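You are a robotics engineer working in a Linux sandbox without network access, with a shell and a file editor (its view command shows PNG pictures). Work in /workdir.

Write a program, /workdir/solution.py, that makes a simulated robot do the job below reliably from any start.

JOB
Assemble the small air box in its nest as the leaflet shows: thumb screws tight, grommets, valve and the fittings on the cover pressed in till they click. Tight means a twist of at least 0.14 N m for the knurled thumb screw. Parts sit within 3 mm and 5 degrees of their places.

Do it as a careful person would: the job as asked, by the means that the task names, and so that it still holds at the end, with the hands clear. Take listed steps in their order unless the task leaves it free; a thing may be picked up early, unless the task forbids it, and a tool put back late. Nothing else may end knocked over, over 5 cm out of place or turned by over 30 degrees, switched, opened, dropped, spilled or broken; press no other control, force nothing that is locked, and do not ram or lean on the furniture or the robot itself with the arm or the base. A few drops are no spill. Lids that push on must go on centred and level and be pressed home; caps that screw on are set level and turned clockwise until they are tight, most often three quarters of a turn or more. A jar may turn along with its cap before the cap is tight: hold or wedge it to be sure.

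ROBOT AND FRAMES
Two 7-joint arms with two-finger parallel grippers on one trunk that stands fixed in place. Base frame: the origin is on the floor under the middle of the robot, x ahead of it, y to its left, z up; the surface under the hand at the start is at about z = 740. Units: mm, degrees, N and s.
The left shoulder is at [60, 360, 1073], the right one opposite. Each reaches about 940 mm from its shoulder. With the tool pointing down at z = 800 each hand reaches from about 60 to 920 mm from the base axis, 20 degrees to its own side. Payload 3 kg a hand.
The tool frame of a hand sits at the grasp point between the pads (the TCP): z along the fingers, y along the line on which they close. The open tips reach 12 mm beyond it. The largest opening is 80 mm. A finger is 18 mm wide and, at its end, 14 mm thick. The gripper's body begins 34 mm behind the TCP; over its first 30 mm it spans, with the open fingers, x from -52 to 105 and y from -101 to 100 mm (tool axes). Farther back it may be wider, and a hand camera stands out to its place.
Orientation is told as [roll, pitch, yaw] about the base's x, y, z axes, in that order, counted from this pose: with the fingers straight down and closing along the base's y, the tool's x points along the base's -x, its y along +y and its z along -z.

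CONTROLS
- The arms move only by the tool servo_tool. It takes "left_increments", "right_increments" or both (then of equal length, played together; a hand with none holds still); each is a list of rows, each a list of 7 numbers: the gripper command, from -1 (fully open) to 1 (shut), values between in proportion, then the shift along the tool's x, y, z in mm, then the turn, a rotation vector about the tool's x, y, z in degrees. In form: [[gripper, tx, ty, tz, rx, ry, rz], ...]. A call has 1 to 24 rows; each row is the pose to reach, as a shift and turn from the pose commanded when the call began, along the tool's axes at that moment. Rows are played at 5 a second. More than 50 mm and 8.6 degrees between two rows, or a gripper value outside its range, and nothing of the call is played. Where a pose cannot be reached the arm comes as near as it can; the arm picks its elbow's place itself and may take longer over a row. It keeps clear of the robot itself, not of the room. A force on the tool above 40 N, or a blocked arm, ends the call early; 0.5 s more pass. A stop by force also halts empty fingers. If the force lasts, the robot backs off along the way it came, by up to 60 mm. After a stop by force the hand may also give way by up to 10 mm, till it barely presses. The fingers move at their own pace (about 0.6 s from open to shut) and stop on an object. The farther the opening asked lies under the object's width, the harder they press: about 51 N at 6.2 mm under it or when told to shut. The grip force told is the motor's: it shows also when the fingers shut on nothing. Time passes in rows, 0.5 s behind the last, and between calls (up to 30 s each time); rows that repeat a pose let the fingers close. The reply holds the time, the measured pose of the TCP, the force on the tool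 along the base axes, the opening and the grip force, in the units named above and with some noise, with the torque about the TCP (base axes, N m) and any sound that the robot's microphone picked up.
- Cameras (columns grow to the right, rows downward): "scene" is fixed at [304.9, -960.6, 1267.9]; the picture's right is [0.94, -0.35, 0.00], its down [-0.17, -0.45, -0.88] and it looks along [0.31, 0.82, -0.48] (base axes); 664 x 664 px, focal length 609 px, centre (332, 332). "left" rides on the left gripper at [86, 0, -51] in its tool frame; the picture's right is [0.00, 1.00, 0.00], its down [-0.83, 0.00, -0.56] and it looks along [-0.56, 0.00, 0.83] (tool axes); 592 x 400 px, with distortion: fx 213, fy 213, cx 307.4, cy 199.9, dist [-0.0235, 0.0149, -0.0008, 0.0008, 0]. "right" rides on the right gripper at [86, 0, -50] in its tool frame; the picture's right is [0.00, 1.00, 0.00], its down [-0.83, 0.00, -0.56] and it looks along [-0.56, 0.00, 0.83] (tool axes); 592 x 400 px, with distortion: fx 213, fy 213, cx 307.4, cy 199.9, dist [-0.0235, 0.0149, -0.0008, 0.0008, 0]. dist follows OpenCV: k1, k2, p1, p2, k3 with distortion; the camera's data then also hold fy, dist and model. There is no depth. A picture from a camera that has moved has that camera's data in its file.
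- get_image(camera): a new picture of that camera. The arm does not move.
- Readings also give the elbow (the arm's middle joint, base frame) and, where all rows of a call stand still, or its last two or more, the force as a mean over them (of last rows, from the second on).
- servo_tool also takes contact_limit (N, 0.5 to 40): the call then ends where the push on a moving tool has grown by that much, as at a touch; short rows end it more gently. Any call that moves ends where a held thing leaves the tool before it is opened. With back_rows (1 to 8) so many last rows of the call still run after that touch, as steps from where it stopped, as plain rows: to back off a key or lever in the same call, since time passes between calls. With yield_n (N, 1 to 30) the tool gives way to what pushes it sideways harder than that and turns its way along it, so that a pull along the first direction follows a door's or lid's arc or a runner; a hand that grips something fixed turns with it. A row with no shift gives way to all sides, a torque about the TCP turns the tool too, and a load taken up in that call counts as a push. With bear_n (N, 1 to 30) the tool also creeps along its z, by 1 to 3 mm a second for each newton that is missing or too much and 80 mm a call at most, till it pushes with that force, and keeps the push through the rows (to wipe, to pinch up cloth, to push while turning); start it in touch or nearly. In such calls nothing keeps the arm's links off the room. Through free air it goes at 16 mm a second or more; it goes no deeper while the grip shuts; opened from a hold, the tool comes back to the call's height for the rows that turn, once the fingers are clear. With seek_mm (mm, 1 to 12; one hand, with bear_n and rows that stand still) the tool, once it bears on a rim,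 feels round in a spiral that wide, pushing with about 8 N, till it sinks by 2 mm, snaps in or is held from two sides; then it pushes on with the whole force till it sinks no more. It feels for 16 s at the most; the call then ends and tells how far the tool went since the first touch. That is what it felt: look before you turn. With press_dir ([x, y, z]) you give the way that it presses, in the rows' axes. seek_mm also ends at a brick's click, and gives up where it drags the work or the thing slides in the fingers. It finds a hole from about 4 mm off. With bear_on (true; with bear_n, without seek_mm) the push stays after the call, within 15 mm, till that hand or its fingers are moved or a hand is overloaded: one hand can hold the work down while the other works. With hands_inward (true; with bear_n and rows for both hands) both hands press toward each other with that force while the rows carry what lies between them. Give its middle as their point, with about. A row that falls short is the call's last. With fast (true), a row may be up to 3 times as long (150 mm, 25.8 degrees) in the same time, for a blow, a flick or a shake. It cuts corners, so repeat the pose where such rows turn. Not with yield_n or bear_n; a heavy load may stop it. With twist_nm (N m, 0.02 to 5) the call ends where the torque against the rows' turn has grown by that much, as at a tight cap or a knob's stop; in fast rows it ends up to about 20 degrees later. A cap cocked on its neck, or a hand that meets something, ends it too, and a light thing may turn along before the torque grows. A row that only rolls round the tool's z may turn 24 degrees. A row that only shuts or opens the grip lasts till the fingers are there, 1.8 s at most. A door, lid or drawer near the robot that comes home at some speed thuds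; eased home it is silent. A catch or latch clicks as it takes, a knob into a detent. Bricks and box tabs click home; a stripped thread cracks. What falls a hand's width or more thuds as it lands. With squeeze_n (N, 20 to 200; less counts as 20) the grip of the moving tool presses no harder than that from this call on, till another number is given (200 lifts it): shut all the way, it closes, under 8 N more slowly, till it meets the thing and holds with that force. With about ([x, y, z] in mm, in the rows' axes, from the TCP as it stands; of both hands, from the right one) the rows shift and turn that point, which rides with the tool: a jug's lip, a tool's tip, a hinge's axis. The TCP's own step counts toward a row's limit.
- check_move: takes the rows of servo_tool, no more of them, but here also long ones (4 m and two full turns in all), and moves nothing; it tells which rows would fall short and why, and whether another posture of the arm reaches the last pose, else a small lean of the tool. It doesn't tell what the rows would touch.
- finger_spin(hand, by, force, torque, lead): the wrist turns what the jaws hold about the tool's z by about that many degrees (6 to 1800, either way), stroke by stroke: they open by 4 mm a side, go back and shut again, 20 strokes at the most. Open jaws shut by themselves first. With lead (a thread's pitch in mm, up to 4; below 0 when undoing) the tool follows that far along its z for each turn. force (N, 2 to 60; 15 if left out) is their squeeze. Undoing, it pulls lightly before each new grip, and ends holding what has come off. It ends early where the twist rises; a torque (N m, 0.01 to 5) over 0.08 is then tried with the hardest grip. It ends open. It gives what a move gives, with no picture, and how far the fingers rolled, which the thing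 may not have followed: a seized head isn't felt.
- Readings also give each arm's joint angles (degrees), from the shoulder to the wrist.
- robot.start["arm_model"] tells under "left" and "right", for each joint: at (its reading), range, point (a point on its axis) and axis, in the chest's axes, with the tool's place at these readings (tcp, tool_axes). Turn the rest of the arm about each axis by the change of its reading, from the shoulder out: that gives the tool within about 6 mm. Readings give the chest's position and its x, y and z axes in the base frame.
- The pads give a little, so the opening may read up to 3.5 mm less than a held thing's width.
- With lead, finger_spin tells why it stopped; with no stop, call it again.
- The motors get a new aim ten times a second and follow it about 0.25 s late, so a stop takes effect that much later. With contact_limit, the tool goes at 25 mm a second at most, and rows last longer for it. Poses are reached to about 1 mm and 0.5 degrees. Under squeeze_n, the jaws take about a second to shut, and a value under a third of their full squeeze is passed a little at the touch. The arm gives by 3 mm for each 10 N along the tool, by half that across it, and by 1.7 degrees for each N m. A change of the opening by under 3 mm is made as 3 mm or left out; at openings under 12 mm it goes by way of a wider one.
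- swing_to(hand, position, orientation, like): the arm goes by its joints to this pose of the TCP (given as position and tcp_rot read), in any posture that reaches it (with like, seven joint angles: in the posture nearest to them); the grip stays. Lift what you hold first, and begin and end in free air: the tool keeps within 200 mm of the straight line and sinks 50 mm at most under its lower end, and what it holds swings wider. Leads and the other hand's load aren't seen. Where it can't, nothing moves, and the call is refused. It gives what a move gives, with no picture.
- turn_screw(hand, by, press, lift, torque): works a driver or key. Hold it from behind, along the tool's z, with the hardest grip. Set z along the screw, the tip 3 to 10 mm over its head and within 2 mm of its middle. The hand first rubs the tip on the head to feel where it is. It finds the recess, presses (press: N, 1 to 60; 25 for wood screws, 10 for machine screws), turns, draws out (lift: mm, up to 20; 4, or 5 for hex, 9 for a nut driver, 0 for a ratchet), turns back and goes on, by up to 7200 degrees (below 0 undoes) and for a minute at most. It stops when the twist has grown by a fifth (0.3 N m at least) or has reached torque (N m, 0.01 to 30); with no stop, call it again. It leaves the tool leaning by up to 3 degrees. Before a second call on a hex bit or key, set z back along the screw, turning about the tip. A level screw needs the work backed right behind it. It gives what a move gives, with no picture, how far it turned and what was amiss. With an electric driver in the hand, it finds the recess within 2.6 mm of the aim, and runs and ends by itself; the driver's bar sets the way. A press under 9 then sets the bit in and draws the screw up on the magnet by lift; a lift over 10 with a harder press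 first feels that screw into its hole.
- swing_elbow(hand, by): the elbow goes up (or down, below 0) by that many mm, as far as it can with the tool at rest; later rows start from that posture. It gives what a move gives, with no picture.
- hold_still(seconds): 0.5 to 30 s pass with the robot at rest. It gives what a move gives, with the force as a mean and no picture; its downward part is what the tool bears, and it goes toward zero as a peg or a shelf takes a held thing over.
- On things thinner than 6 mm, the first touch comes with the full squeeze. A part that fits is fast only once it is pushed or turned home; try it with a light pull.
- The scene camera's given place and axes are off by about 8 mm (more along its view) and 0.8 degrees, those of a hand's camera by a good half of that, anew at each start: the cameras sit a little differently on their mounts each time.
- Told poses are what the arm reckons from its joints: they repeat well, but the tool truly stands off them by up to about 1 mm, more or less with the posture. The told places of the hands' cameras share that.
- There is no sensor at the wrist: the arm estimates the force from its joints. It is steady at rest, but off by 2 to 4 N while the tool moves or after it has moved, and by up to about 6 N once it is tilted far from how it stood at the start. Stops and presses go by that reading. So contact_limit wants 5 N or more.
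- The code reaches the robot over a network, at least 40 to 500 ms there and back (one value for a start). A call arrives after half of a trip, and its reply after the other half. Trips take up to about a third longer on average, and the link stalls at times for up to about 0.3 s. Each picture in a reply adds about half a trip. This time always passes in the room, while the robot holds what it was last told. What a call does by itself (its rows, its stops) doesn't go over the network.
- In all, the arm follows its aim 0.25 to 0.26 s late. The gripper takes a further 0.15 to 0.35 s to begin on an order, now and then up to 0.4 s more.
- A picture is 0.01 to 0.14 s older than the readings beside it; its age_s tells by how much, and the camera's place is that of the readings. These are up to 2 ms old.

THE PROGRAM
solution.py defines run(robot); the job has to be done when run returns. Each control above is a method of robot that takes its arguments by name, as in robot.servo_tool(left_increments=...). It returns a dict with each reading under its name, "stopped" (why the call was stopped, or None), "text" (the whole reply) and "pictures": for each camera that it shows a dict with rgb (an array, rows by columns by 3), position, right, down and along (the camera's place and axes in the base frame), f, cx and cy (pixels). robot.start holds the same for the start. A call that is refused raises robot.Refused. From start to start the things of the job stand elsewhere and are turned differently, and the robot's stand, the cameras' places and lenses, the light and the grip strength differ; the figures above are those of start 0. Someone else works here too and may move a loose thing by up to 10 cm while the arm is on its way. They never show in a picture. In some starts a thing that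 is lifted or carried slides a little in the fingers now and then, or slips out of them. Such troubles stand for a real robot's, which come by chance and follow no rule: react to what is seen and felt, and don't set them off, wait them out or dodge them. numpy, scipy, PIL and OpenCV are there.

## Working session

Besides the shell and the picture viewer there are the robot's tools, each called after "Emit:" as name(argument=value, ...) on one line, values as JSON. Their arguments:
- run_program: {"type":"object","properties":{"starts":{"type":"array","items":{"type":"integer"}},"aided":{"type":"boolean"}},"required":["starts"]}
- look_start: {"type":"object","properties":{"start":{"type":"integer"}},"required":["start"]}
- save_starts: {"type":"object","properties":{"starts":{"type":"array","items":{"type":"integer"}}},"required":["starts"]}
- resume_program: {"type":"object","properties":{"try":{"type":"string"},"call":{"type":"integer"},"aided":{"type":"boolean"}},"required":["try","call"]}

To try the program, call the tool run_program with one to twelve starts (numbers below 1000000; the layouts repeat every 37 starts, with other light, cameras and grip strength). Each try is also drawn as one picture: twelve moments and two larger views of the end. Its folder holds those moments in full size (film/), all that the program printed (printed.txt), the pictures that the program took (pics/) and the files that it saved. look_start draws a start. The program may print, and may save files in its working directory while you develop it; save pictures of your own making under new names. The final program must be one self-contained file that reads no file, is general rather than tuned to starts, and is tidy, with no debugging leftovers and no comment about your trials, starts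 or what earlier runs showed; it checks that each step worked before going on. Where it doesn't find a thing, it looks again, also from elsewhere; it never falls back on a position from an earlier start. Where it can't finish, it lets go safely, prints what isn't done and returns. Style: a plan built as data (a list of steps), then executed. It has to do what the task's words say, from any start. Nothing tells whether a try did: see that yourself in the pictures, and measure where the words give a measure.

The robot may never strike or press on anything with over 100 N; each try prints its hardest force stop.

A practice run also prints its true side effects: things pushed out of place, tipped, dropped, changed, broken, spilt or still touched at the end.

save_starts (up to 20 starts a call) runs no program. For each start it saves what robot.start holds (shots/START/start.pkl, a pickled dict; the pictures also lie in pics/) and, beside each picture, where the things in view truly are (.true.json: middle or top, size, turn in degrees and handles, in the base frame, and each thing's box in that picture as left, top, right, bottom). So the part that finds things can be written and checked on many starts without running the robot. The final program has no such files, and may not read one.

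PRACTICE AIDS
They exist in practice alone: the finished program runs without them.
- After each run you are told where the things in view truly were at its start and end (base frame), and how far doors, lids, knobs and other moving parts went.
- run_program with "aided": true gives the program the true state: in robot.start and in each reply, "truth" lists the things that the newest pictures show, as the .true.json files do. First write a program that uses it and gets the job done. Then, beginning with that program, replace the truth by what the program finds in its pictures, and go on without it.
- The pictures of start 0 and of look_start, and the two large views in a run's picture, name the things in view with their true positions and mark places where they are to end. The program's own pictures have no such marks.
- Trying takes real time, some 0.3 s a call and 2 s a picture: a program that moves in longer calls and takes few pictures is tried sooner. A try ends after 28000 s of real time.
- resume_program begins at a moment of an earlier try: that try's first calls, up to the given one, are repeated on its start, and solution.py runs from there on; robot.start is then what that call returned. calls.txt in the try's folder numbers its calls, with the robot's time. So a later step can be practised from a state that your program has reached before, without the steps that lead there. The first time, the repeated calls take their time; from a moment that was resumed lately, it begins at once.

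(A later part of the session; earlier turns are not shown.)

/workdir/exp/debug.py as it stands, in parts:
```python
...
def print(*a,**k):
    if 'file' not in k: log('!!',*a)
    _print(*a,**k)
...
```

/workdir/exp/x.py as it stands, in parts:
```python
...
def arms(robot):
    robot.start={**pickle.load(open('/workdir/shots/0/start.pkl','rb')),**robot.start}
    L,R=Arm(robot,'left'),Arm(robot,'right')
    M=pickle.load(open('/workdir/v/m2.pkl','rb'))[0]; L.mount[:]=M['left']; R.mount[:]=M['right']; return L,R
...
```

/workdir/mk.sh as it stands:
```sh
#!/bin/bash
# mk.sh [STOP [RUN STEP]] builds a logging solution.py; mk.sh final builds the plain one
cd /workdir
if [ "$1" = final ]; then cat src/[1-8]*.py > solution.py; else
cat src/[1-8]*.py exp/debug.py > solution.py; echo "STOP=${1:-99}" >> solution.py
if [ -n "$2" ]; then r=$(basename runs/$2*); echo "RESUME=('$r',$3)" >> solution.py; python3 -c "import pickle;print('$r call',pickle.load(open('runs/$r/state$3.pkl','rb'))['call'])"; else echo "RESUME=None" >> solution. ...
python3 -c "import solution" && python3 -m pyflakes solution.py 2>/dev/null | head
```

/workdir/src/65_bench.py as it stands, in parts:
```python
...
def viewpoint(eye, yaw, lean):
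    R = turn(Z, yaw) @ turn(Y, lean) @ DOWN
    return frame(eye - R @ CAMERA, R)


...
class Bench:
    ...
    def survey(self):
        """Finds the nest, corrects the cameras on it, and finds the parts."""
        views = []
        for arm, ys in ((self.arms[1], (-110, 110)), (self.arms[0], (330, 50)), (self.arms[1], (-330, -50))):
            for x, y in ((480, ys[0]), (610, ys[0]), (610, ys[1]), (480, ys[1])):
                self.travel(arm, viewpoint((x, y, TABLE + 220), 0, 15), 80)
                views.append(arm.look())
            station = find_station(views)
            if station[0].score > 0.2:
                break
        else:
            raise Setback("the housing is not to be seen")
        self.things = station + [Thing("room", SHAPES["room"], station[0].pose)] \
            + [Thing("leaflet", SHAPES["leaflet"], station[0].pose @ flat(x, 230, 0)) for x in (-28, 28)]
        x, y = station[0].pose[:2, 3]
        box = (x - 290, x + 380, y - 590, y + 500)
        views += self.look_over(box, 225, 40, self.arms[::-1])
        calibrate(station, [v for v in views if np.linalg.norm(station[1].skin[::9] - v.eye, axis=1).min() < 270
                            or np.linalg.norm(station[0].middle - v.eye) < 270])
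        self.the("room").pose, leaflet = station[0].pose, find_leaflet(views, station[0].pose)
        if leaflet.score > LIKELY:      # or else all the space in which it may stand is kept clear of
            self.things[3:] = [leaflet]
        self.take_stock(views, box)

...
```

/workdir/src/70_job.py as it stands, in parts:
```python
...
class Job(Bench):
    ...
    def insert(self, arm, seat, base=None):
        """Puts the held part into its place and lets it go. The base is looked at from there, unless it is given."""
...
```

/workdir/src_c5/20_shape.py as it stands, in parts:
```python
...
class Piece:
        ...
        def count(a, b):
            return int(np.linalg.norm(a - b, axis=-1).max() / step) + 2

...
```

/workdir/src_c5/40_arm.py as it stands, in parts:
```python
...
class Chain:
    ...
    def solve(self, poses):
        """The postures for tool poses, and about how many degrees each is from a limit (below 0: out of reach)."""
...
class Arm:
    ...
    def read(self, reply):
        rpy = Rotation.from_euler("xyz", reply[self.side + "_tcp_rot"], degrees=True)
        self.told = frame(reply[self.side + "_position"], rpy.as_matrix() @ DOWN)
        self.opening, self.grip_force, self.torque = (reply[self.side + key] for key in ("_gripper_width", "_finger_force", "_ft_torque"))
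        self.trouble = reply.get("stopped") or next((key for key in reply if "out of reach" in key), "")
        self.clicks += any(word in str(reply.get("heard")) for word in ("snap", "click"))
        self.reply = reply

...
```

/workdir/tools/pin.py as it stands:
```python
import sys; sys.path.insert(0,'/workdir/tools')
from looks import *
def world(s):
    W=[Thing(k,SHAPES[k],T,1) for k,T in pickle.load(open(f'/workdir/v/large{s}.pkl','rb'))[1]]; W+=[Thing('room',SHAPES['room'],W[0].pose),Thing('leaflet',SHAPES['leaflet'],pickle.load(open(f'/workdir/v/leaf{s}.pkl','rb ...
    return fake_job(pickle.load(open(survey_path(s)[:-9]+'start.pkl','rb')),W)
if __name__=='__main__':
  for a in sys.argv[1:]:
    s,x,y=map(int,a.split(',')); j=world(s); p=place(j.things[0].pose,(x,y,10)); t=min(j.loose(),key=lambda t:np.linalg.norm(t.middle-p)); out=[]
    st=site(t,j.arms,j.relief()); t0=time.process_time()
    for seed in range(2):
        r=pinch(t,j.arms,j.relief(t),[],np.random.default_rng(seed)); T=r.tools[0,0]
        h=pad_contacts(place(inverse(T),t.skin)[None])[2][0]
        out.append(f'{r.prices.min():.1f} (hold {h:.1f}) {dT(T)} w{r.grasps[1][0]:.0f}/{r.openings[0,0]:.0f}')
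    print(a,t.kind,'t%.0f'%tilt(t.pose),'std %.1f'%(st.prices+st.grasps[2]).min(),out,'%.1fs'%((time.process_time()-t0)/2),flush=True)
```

Emit:
run_program(starts=[0,1,3,5,7,9,16,31])

```text
start 0: the program ran to its end; ended at 46 s after 42 calls; force stops 0; side effects: none; picture: runs/026_start0/film.png
truly, at the start (base frame, mm): water baffle middle [625.0, -568.0, 751.0], turned -74.0 degrees; support grid middle [715.0, 354.0, 744.0], turned -97.0 degrees; small filter element middle [417.0, 272.0, 758.0], turned -96.0 degrees; small air box cover middle [539.0, -384.0, 769.0], turned 116.0 degrees; brass bush middle [491.0, -80.0, 752.0], turned 118.0 degrees; brass bush middle [933.0, -365.0, 752.0], turned 106.0 degrees; brass bush middle [645.0, -215.0, 752.0], turned 102.0 degrees; flow straightener middle [809.0, -306.0, 766.0], turned -20.0 degrees; mounting grommet middle [715.0, 353.0, 758.0], turned -49.0 degrees; mounting grommet middle [523.0, 140.0, 749.0], turned 106.0 degrees; mounting grommet middle [818.0, -208.0, 759.0], turned 173.0 degrees; knurled thumb screw middle [592.0, 156.0, 748.0], turned -2.0 degrees; knurled thumb screw middle [537.0, 214.0, 748.0], turned 150.0 degrees; knurled thumb screw middle [715.0, -87.0, 751.0], turned 80.0 degrees; knurled thumb screw middle [798.0, -122.0, 765.0], turned -90.0 degrees; drain valve middle [625.0, 108.0, 749.0], turned -91.0 degrees
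truly, at the end (base frame, mm): water baffle middle [625.0, -568.0, 751.0], turned -74.0 degrees; support grid middle [715.0, 354.0, 744.0], turned -97.0 degrees; small filter element middle [417.0, 272.0, 758.0], turned -96.0 degrees; small air box cover middle [539.0, -384.0, 769.0], turned 116.0 degrees; brass bush middle [491.0, -80.0, 752.0], turned 118.0 degrees; brass bush middle [933.0, -365.0, 752.0], turned 106.0 degrees; brass bush middle [645.0, -215.0, 752.0], turned 102.0 degrees; flow straightener middle [809.0, -306.0, 766.0], turned -20.0 degrees; mounting grommet middle [715.0, 353.0, 758.0], turned -49.0 degrees; mounting grommet middle [523.0, 140.0, 749.0], turned 106.0 degrees; mounting grommet middle [818.0, -208.0, 759.0], turned 173.0 degrees; knurled thumb screw middle [592.0, 156.0, 748.0], turned -2.0 degrees; knurled thumb screw middle [537.0, 214.0, 748.0], turned 150.0 degrees; knurled thumb screw middle [715.0, -87.0, 751.0], turned 80.0 degrees; knurled thumb screw middle [798.0, -122.0, 765.0], turned -90.0 degrees; drain valve middle [625.0, 108.0, 749.0], turned -91.0 degrees
survey: no way for the right hand
survey: no way for the right hand
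survey: no way for the right hand
survey: no way for the right hand
survey: no way for the right hand
survey: no way for the right hand
survey: no way for the right hand
survey: no way for the right hand
FAILED at -1 t=46 cpu=2 mem=130

start 1: the program ran to its end; ended at 42 s after 42 calls; force stops 0; side effects: none; picture: runs/026_start1/film.png
truly, at the start (base frame, mm): water baffle middle [697.0, -282.0, 753.0], turned 0.0 degrees; support grid middle [642.0, 303.0, 744.0], turned -72.0 degrees; small filter element middle [447.0, 255.0, 758.0], turned 63.0 degrees; small air box cover middle [424.0, -340.0, 769.0], turned 167.0 degrees; brass bush middle [755.0, 110.0, 752.0], turned -52.0 degrees; brass bush middle [436.0, 110.0, 752.0], turned -117.0 degrees; brass bush middle [777.0, -339.0, 752.0], turned 170.0 degrees; flow straightener middle [803.0, -460.0, 753.0], turned 122.0 degrees; mounting grommet middle [612.0, 115.0, 749.0], turned 20.0 degrees; mounting grommet middle [691.0, 140.0, 749.0], turned 156.0 degrees; mounting grommet middle [702.0, -26.0, 760.0], turned -90.0 degrees; knurled thumb screw middle [748.0, 22.0, 765.0], turned -90.0 degrees; knurled thumb screw middle [773.0, 216.0, 748.0], turned -115.0 degrees; knurled thumb screw middle [673.0, -72.0, 765.0], turned -109.0 degrees; knurled thumb screw middle [888.0, -347.0, 748.0], turned -46.0 degrees; drain valve middle [669.0, 201.0, 748.0], turned 11.0 degrees
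truly, at the end (base frame, mm): water baffle middle [697.0, -282.0, 753.0], turned 0.0 degrees; support grid middle [642.0, 303.0, 744.0], turned -72.0 degrees; small filter element middle [447.0, 255.0, 758.0], turned 63.0 degrees; small air box cover middle [424.0, -340.0, 769.0], turned 167.0 degrees; brass bush middle [755.0, 110.0, 752.0], turned -52.0 degrees; brass bush middle [436.0, 110.0, 752.0], turned -117.0 degrees; brass bush middle [777.0, -339.0, 752.0], turned 170.0 degrees; flow straightener middle [803.0, -460.0, 753.0], turned 122.0 degrees; mounting grommet middle [612.0, 115.0, 749.0], turned 20.0 degrees; mounting grommet middle [691.0, 140.0, 749.0], turned 156.0 degrees; mounting grommet middle [702.0, -26.0, 760.0], turned -90.0 degrees; knurled thumb screw middle [748.0, 22.0, 765.0], turned -90.0 degrees; knurled thumb screw middle [773.0, 216.0, 748.0], turned -115.0 degrees; knurled thumb screw middle [673.0, -72.0, 765.0], turned -109.0 degrees; knurled thumb screw middle [888.0, -347.0, 748.0], turned -46.0 degrees; drain valve middle [669.0, 201.0, 748.0], turned 11.0 degrees
survey: no way for the right hand
survey: no way for the right hand
survey: no way for the right hand
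survey: no way for the right hand
survey: no way for the right hand
survey: no way for the right hand
survey: no way for the right hand
survey: no way for the right hand
FAILED at -1 t=42 cpu=2 mem=129

start 3: the program ran to its end; ended at 44 s after 42 calls; force stops 0; side effects: none; picture: runs/026_start3/film.png
truly, at the start (base frame, mm): water baffle middle [747.0, -132.0, 753.0], turned 0.0 degrees; support grid middle [876.0, 432.0, 744.0], turned 82.0 degrees; small filter element middle [539.0, 350.0, 758.0], turned -92.0 degrees; small air box cover middle [445.0, -274.0, 769.0], turned 72.0 degrees; brass bush middle [714.0, -87.0, 752.0], turned 27.0 degrees; brass bush middle [730.0, -50.0, 755.0], turned -165.0 degrees; brass bush middle [723.0, 1.0, 755.0], turned 88.0 degrees; flow straightener middle [786.0, -278.0, 766.0], turned -38.0 degrees; mounting grommet middle [497.0, 148.0, 749.0], turned 83.0 degrees; mounting grommet middle [734.0, 357.0, 749.0], turned 44.0 degrees; mounting grommet middle [855.0, 341.0, 749.0], turned -180.0 degrees; knurled thumb screw middle [803.0, 259.0, 748.0], turned 24.0 degrees; knurled thumb screw middle [798.0, 124.0, 765.0], turned -90.0 degrees; knurled thumb screw middle [905.0, -168.0, 748.0], turned -40.0 degrees; knurled thumb screw middle [798.0, 28.0, 765.0], turned -90.0 degrees; drain valve middle [748.0, 458.0, 749.0], turned 96.0 degrees
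truly, at the end (base frame, mm): water baffle middle [747.0, -132.0, 753.0], turned 0.0 degrees; support grid middle [876.0, 432.0, 744.0], turned 82.0 degrees; small filter element middle [539.0, 350.0, 758.0], turned -92.0 degrees; small air box cover middle [445.0, -274.0, 769.0], turned 72.0 degrees; brass bush middle [714.0, -87.0, 752.0], turned 27.0 degrees; brass bush middle [730.0, -50.0, 755.0], turned -165.0 degrees; brass bush middle [723.0, 1.0, 755.0], turned 88.0 degrees; flow straightener middle [786.0, -278.0, 766.0], turned -38.0 degrees; mounting grommet middle [497.0, 148.0, 749.0], turned 83.0 degrees; mounting grommet middle [734.0, 357.0, 749.0], turned 44.0 degrees; mounting grommet middle [855.0, 341.0, 749.0], turned -180.0 degrees; knurled thumb screw middle [803.0, 259.0, 748.0], turned 24.0 degrees; knurled thumb screw middle [798.0, 124.0, 765.0], turned -90.0 degrees; knurled thumb screw middle [905.0, -168.0, 748.0], turned -40.0 degrees; knurled thumb screw middle [798.0, 28.0, 765.0], turned -90.0 degrees; drain valve middle [748.0, 458.0, 749.0], turned 96.0 degrees
survey: no way for the right hand
survey: no way for the right hand
survey: no way for the right hand
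survey: no way for the right hand
survey: no way for the right hand
survey: no way for the right hand
survey: no way for the right hand
survey: no way for the right hand
FAILED at -1 t=44 cpu=2 mem=129

start 5: the program ran to its end; ended at 48 s after 42 calls; force stops 0; side effects: none; picture: runs/026_start5/film.png
truly, at the start (base frame, mm): water baffle middle [925.0, -331.0, 751.0], turned -1.0 degrees; support grid middle [733.0, 405.0, 744.0], turned -161.0 degrees; small filter element middle [542.0, 282.0, 758.0], turned 89.0 degrees; small air box cover middle [474.0, -317.0, 769.0], turned -138.0 degrees; brass bush middle [717.0, 249.0, 752.0], turned 27.0 degrees; brass bush middle [592.0, -158.0, 752.0], turned 129.0 degrees; brass bush middle [676.0, -161.0, 752.0], turned 112.0 degrees; flow straightener middle [781.0, -320.0, 766.0], turned -90.0 degrees; mounting grommet middle [750.0, 381.0, 749.0], turned 124.0 degrees; mounting grommet middle [728.0, 297.0, 749.0], turned -116.0 degrees; mounting grommet middle [804.0, -157.0, 752.0], turned 7.0 degrees; knurled thumb screw middle [678.0, 173.0, 748.0], turned -66.0 degrees; knurled thumb screw middle [655.0, -212.0, 748.0], turned 63.0 degrees; knurled thumb screw middle [798.0, -24.0, 765.0], turned -90.0 degrees; knurled thumb screw middle [836.0, -230.0, 748.0], turned 57.0 degrees; drain valve middle [718.0, 317.0, 752.0], turned -165.0 degrees
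truly, at the end (base frame, mm): water baffle middle [925.0, -331.0, 751.0], turned -1.0 degrees; support grid middle [733.0, 405.0, 744.0], turned -161.0 degrees; small filter element middle [542.0, 282.0, 758.0], turned 89.0 degrees; small air box cover middle [474.0, -317.0, 769.0], turned -138.0 degrees; brass bush middle [717.0, 249.0, 752.0], turned 27.0 degrees; brass bush middle [592.0, -158.0, 752.0], turned 129.0 degrees; brass bush middle [676.0, -161.0, 752.0], turned 112.0 degrees; flow straightener middle [781.0, -320.0, 766.0], turned -90.0 degrees; mounting grommet middle [750.0, 381.0, 749.0], turned 124.0 degrees; mounting grommet middle [728.0, 297.0, 749.0], turned -116.0 degrees; mounting grommet middle [804.0, -157.0, 752.0], turned 7.0 degrees; knurled thumb screw middle [678.0, 173.0, 748.0], turned -66.0 degrees; knurled thumb screw middle [655.0, -212.0, 748.0], turned 63.0 degrees; knurled thumb screw middle [798.0, -24.0, 765.0], turned -90.0 degrees; knurled thumb screw middle [836.0, -230.0, 748.0], turned 57.0 degrees; drain valve middle [718.0, 317.0, 752.0], turned -165.0 degrees
survey: no way for the right hand
survey: no way for the right hand
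survey: no way for the right hand
survey: no way for the right hand
survey: no way for the right hand
survey: no way for the right hand
survey: no way for the right hand
survey: no way for the right hand
FAILED at -1 t=48 cpu=2 mem=129

start 7: the program ran to its end; ended at 42 s after 42 calls; force stops 0; side effects: none; picture: runs/026_start7/film.png
truly, at the start (base frame, mm): water baffle middle [674.0, -508.0, 751.0], turned -111.0 degrees; support grid middle [700.0, 287.0, 744.0], turned 173.0 degrees; small filter element middle [484.0, 311.0, 758.0], turned 71.0 degrees; small air box cover middle [465.0, -351.0, 769.0], turned -76.0 degrees; brass bush middle [403.0, -65.0, 752.0], turned -28.0 degrees; brass bush middle [873.0, -359.0, 752.0], turned 104.0 degrees; brass bush middle [796.0, -287.0, 752.0], turned 17.0 degrees; flow straightener middle [665.0, -304.0, 761.0], turned -99.0 degrees; mounting grommet middle [681.0, 260.0, 750.0], turned 58.0 degrees; mounting grommet middle [643.0, 116.0, 749.0], turned 6.0 degrees; knurled thumb screw middle [743.0, 106.0, 751.0], turned -15.0 degrees; knurled thumb screw middle [557.0, 153.0, 751.0], turned 44.0 degrees; knurled thumb screw middle [748.0, -74.0, 765.0], turned -90.0 degrees; knurled thumb screw middle [844.0, -288.0, 751.0], turned -106.0 degrees; drain valve middle [703.0, -204.0, 748.0], turned 118.0 degrees; blanking bung middle [711.0, -384.0, 763.0], turned 67.0 degrees
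truly, at the end (base frame, mm): water baffle middle [674.0, -508.0, 751.0], turned -111.0 degrees; support grid middle [700.0, 287.0, 744.0], turned 173.0 degrees; small filter element middle [484.0, 311.0, 758.0], turned 71.0 degrees; small air box cover middle [465.0, -351.0, 769.0], turned -76.0 degrees; brass bush middle [403.0, -65.0, 752.0], turned -28.0 degrees; brass bush middle [873.0, -359.0, 752.0], turned 104.0 degrees; brass bush middle [796.0, -287.0, 752.0], turned 17.0 degrees; flow straightener middle [665.0, -304.0, 761.0], turned -99.0 degrees; mounting grommet middle [681.0, 260.0, 750.0], turned 58.0 degrees; mounting grommet middle [643.0, 116.0, 749.0], turned 6.0 degrees; knurled thumb screw middle [743.0, 106.0, 751.0], turned -15.0 degrees; knurled thumb screw middle [557.0, 153.0, 751.0], turned 44.0 degrees; knurled thumb screw middle [748.0, -74.0, 765.0], turned -90.0 degrees; knurled thumb screw middle [844.0, -288.0, 751.0], turned -106.0 degrees; drain valve middle [703.0, -204.0, 748.0], turned 118.0 degrees; blanking bung middle [711.0, -384.0, 763.0], turned 67.0 degrees
survey: no way for the right hand
survey: no way for the right hand
survey: no way for the right hand
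survey: no way for the right hand
survey: no way for the right hand
survey: no way for the right hand
survey: no way for the right hand
survey: no way for the right hand
FAILED at -1 t=42 cpu=2 mem=130

start 9: the program ran to its end; ended at 39 s after 42 calls; force stops 0; side effects: none; picture: runs/026_start9/film.png
truly, at the start (base frame, mm): water baffle middle [697.0, -282.0, 753.0], turned 0.0 degrees; support grid middle [629.0, 250.0, 744.0], turned -81.0 degrees; small filter element middle [440.0, 217.0, 758.0], turned -72.0 degrees; small air box cover middle [428.0, -382.0, 769.0], turned -165.0 degrees; brass bush middle [739.0, 165.0, 752.0], turned 130.0 degrees; brass bush middle [787.0, 51.0, 746.0], turned 65.0 degrees; brass bush middle [702.0, -170.0, 755.0], turned -90.0 degrees; flow straightener middle [758.0, -297.0, 766.0], turned -105.0 degrees; mounting grommet middle [634.0, 298.0, 749.0], turned 29.0 degrees; mounting grommet middle [720.0, 268.0, 749.0], turned -129.0 degrees; mounting grommet middle [731.0, 214.0, 749.0], turned 151.0 degrees; knurled thumb screw middle [748.0, 22.0, 765.0], turned -90.0 degrees; knurled thumb screw middle [748.0, -26.0, 765.0], turned -90.0 degrees; knurled thumb screw middle [645.0, 125.0, 748.0], turned 142.0 degrees; knurled thumb screw middle [668.0, -228.0, 751.0], turned 71.0 degrees; drain valve middle [598.0, 244.0, 748.0], turned -82.0 degrees
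truly, at the end (base frame, mm): water baffle middle [697.0, -282.0, 753.0], turned 0.0 degrees; support grid middle [629.0, 250.0, 744.0], turned -81.0 degrees; small filter element middle [440.0, 217.0, 758.0], turned -72.0 degrees; small air box cover middle [428.0, -382.0, 769.0], turned -165.0 degrees; brass bush middle [739.0, 165.0, 752.0], turned 130.0 degrees; brass bush middle [787.0, 51.0, 746.0], turned 65.0 degrees; brass bush middle [702.0, -170.0, 755.0], turned -90.0 degrees; flow straightener middle [758.0, -297.0, 766.0], turned -105.0 degrees; mounting grommet middle [634.0, 298.0, 749.0], turned 29.0 degrees; mounting grommet middle [720.0, 268.0, 749.0], turned -129.0 degrees; mounting grommet middle [731.0, 214.0, 749.0], turned 151.0 degrees; knurled thumb screw middle [748.0, 22.0, 765.0], turned -90.0 degrees; knurled thumb screw middle [748.0, -26.0, 765.0], turned -90.0 degrees; knurled thumb screw middle [645.0, 125.0, 748.0], turned 142.0 degrees; knurled thumb screw middle [668.0, -228.0, 751.0], turned 71.0 degrees; drain valve middle [598.0, 244.0, 748.0], turned -82.0 degrees
survey: no way for the right hand
survey: no way for the right hand
survey: no way for the right hand
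survey: no way for the right hand
survey: no way for the right hand
survey: no way for the right hand
survey: no way for the right hand
survey: no way for the right hand
FAILED at -1 t=39 cpu=2 mem=129

start 16: the program ran to its end; ended at 40 s after 42 calls; force stops 0; side effects: none; picture: runs/026_start16/film.png
truly, at the start (base frame, mm): water baffle middle [925.0, -171.0, 751.0], turned 44.0 degrees; support grid middle [803.0, 464.0, 744.0], turned 2.0 degrees; small filter element middle [605.0, 412.0, 758.0], turned -85.0 degrees; small air box cover middle [526.0, -154.0, 769.0], turned 178.0 degrees; brass bush middle [752.0, 76.0, 755.0], turned -90.0 degrees; brass bush middle [752.0, 28.0, 755.0], turned -90.0 degrees; brass bush middle [678.0, -288.0, 752.0], turned -52.0 degrees; flow straightener middle [854.0, -265.0, 753.0], turned -95.0 degrees; mounting grommet middle [498.0, 341.0, 749.0], turned 59.0 degrees; mounting grommet middle [780.0, 398.0, 749.0], turned -103.0 degrees; mounting grommet middle [707.0, 329.0, 749.0], turned -27.0 degrees; knurled thumb screw middle [793.0, 288.0, 748.0], turned -23.0 degrees; knurled thumb screw middle [717.0, 196.0, 748.0], turned 118.0 degrees; knurled thumb screw middle [735.0, -58.0, 751.0], turned 83.0 degrees; knurled thumb screw middle [789.0, -61.0, 757.0], turned 135.0 degrees; drain valve middle [698.0, 445.0, 748.0], turned 98.0 degrees
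truly, at the end (base frame, mm): water baffle middle [925.0, -171.0, 751.0], turned 44.0 degrees; support grid middle [803.0, 464.0, 744.0], turned 2.0 degrees; small filter element middle [605.0, 412.0, 758.0], turned -85.0 degrees; small air box cover middle [526.0, -154.0, 769.0], turned 178.0 degrees; brass bush middle [752.0, 76.0, 755.0], turned -90.0 degrees; brass bush middle [752.0, 28.0, 755.0], turned -90.0 degrees; brass bush middle [678.0, -288.0, 752.0], turned -52.0 degrees; flow straightener middle [854.0, -265.0, 753.0], turned -95.0 degrees; mounting grommet middle [498.0, 341.0, 749.0], turned 59.0 degrees; mounting grommet middle [780.0, 398.0, 749.0], turned -103.0 degrees; mounting grommet middle [707.0, 329.0, 749.0], turned -27.0 degrees; knurled thumb screw middle [793.0, 288.0, 748.0], turned -23.0 degrees; knurled thumb screw middle [717.0, 196.0, 748.0], turned 118.0 degrees; knurled thumb screw middle [735.0, -58.0, 751.0], turned 83.0 degrees; knurled thumb screw middle [789.0, -61.0, 757.0], turned 135.0 degrees; drain valve middle [698.0, 445.0, 748.0], turned 98.0 degrees
survey: no way for the right hand
survey: no way for the right hand
survey: no way for the right hand
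survey: no way for the right hand
survey: no way for the right hand
survey: no way for the right hand
survey: no way for the right hand
survey: no way for the right hand
FAILED at -1 t=40 cpu=2 mem=130

start 31: the program ran to its end; ended at 54 s after 42 calls; force stops 0; side effects: none; picture: runs/026_start31/film.png
truly, at the start (base frame, mm): water baffle middle [914.0, -357.0, 751.0], turned 104.0 degrees; support grid middle [710.0, 233.0, 744.0], turned -96.0 degrees; small filter element middle [522.0, 251.0, 758.0], turned 56.0 degrees; small air box cover middle [507.0, -397.0, 769.0], turned 164.0 degrees; brass bush middle [752.0, -74.0, 755.0], turned -90.0 degrees; brass bush middle [470.0, -83.0, 752.0], turned 95.0 degrees; brass bush middle [722.0, -256.0, 752.0], turned 52.0 degrees; flow straightener middle [690.0, -329.0, 753.0], turned 121.0 degrees; mounting grommet middle [801.0, 243.0, 749.0], turned 0.0 degrees; mounting grommet middle [717.0, 316.0, 758.0], turned -15.0 degrees; mounting grommet middle [795.0, 134.0, 749.0], turned 16.0 degrees; knurled thumb screw middle [667.0, -238.0, 748.0], turned -71.0 degrees; knurled thumb screw middle [711.0, -125.0, 751.0], turned -100.0 degrees; knurled thumb screw middle [818.0, 187.0, 751.0], turned -34.0 degrees; knurled thumb screw middle [709.0, -383.0, 751.0], turned -112.0 degrees; drain valve middle [745.0, 184.0, 748.0], turned -80.0 degrees
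truly, at the end (base frame, mm): water baffle middle [914.0, -357.0, 751.0], turned 104.0 degrees; support grid middle [710.0, 233.0, 744.0], turned -96.0 degrees; small filter element middle [522.0, 251.0, 758.0], turned 56.0 degrees; small air box cover middle [507.0, -397.0, 769.0], turned 164.0 degrees; brass bush middle [752.0, -74.0, 755.0], turned -90.0 degrees; brass bush middle [470.0, -83.0, 752.0], turned 95.0 degrees; brass bush middle [722.0, -256.0, 752.0], turned 52.0 degrees; flow straightener middle [690.0, -329.0, 753.0], turned 121.0 degrees; mounting grommet middle [801.0, 243.0, 749.0], turned 0.0 degrees; mounting grommet middle [717.0, 316.0, 758.0], turned -15.0 degrees; mounting grommet middle [795.0, 134.0, 749.0], turned 16.0 degrees; knurled thumb screw middle [667.0, -238.0, 748.0], turned -71.0 degrees; knurled thumb screw middle [711.0, -125.0, 751.0], turned -100.0 degrees; knurled thumb screw middle [818.0, 187.0, 751.0], turned -34.0 degrees; knurled thumb screw middle [709.0, -383.0, 751.0], turned -112.0 degrees; drain valve middle [745.0, 184.0, 748.0], turned -80.0 degrees
survey: no way for the right hand
survey: no way for the right hand
survey: no way for the right hand
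survey: no way for the right hand
survey: no way for the right hand
survey: no way for the right hand
survey: no way for the right hand
survey: no way for the right hand
FAILED at -1 t=54 cpu=2 mem=129
```

```bash
cd /workdir && export OMP_NUM_THREADS=1 OPENBLAS_NUM_THREADS=1 && python3 - <<'EOF'
import sys; sys.path.insert(0,'tools')
from pin import *
j=world(0)
for arm in j.arms:
  for x in (450,480,580,595,610):
    print(arm.side,x,[(y,arm.chain.solve(viewpoint((x,y,960),0,15)[None])[1][0].round()) for y in (-330,-110,-50,50,80,110,330)])
EOF
```

```text
left 450 [(-330, np.float64(-28.0)), (-110, np.float64(48.0)), (-50, np.float64(59.0)), (50, np.float64(55.0)), (80, np.float64(54.0)), (110, np.float64(53.0)), (330, np.float64(51.0))]
left 480 [(-330, np.float64(-37.0)), (-110, np.float64(42.0)), (-50, np.float64(60.0)), (50, np.float64(57.0)), (80, np.float64(56.0)), (110, np.float64(56.0)), (330, np.float64(53.0))]
left 580 [(-330, np.float64(-70.0)), (-110, np.float64(3.0)), (-50, np.float64(19.0)), (50, np.float64(44.0)), (80, np.float64(50.0)), (110, np.float64(55.0)), (330, np.float64(62.0))]
left 595 [(-330, np.float64(-75.0)), (-110, np.float64(-3.0)), (-50, np.float64(13.0)), (50, np.float64(37.0)), (80, np.float64(43.0)), (110, np.float64(48.0)), (330, np.float64(64.0))]
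left 610 [(-330, np.float64(-81.0)), (-110, np.float64(-9.0)), (-50, np.float64(7.0)), (50, np.float64(30.0)), (80, np.float64(36.0)), (110, np.float64(41.0)), (330, np.float64(63.0))]
right 450 [(-330, np.float64(51.0)), (-110, np.float64(53.0)), (-50, np.float64(55.0)), (50, np.float64(59.0)), (80, np.float64(55.0)), (110, np.float64(48.0)), (330, np.float64(-28.0))]
right 480 [(-330, np.float64(54.0)), (-110, np.float64(56.0)), (-50, np.float64(57.0)), (50, np.float64(60.0)), (80, np.float64(51.0)), (110, np.float64(42.0)), (330, np.float64(-38.0))]
right 580 [(-330, np.float64(62.0)), (-110, np.float64(55.0)), (-50, np.float64(43.0)), (50, np.float64(19.0)), (80, np.float64(11.0)), (110, np.float64(3.0)), (330, np.float64(-70.0))]
right 595 [(-330, np.float64(64.0)), (-110, np.float64(48.0)), (-50, np.float64(37.0)), (50, np.float64(13.0)), (80, np.float64(5.0)), (110, np.float64(-3.0)), (330, np.float64(-75.0))]
right 610 [(-330, np.float64(63.0)), (-110, np.float64(41.0)), (-50, np.float64(30.0)), (50, np.float64(7.0)), (80, np.float64(-1.0)), (110, np.float64(-10.0)), (330, np.float64(-81.0))]
```

```bash
cd /workdir && python3 - <<'EOF'
def sub(f,a,b,n=1):
    s=open(f).read(); assert s.count(a)>=1,(f,a); open(f,'w').write(s.replace(a,b) if n==0 else s.replace(a,b,n))
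sub('src/65_bench.py',"((self.arms[1], (-110, 110)), (self.arms[0], (330, 50)), (self.arms[1], (-330, -50)))","((self.arms[1], (-140, 30)), (self.arms[0], (300, 120)), (self.arms[1], (-330, -60)))")
sub('src/65_bench.py',"((480, ys[0]), (610, ys[0]), (610, ys[1]), (480, ys[1]))","((470, ys[0]), (600, ys[0]), (600, ys[1]), (470, ys[1]))")
EOF
./mk.sh
```

```text
(no output)
```

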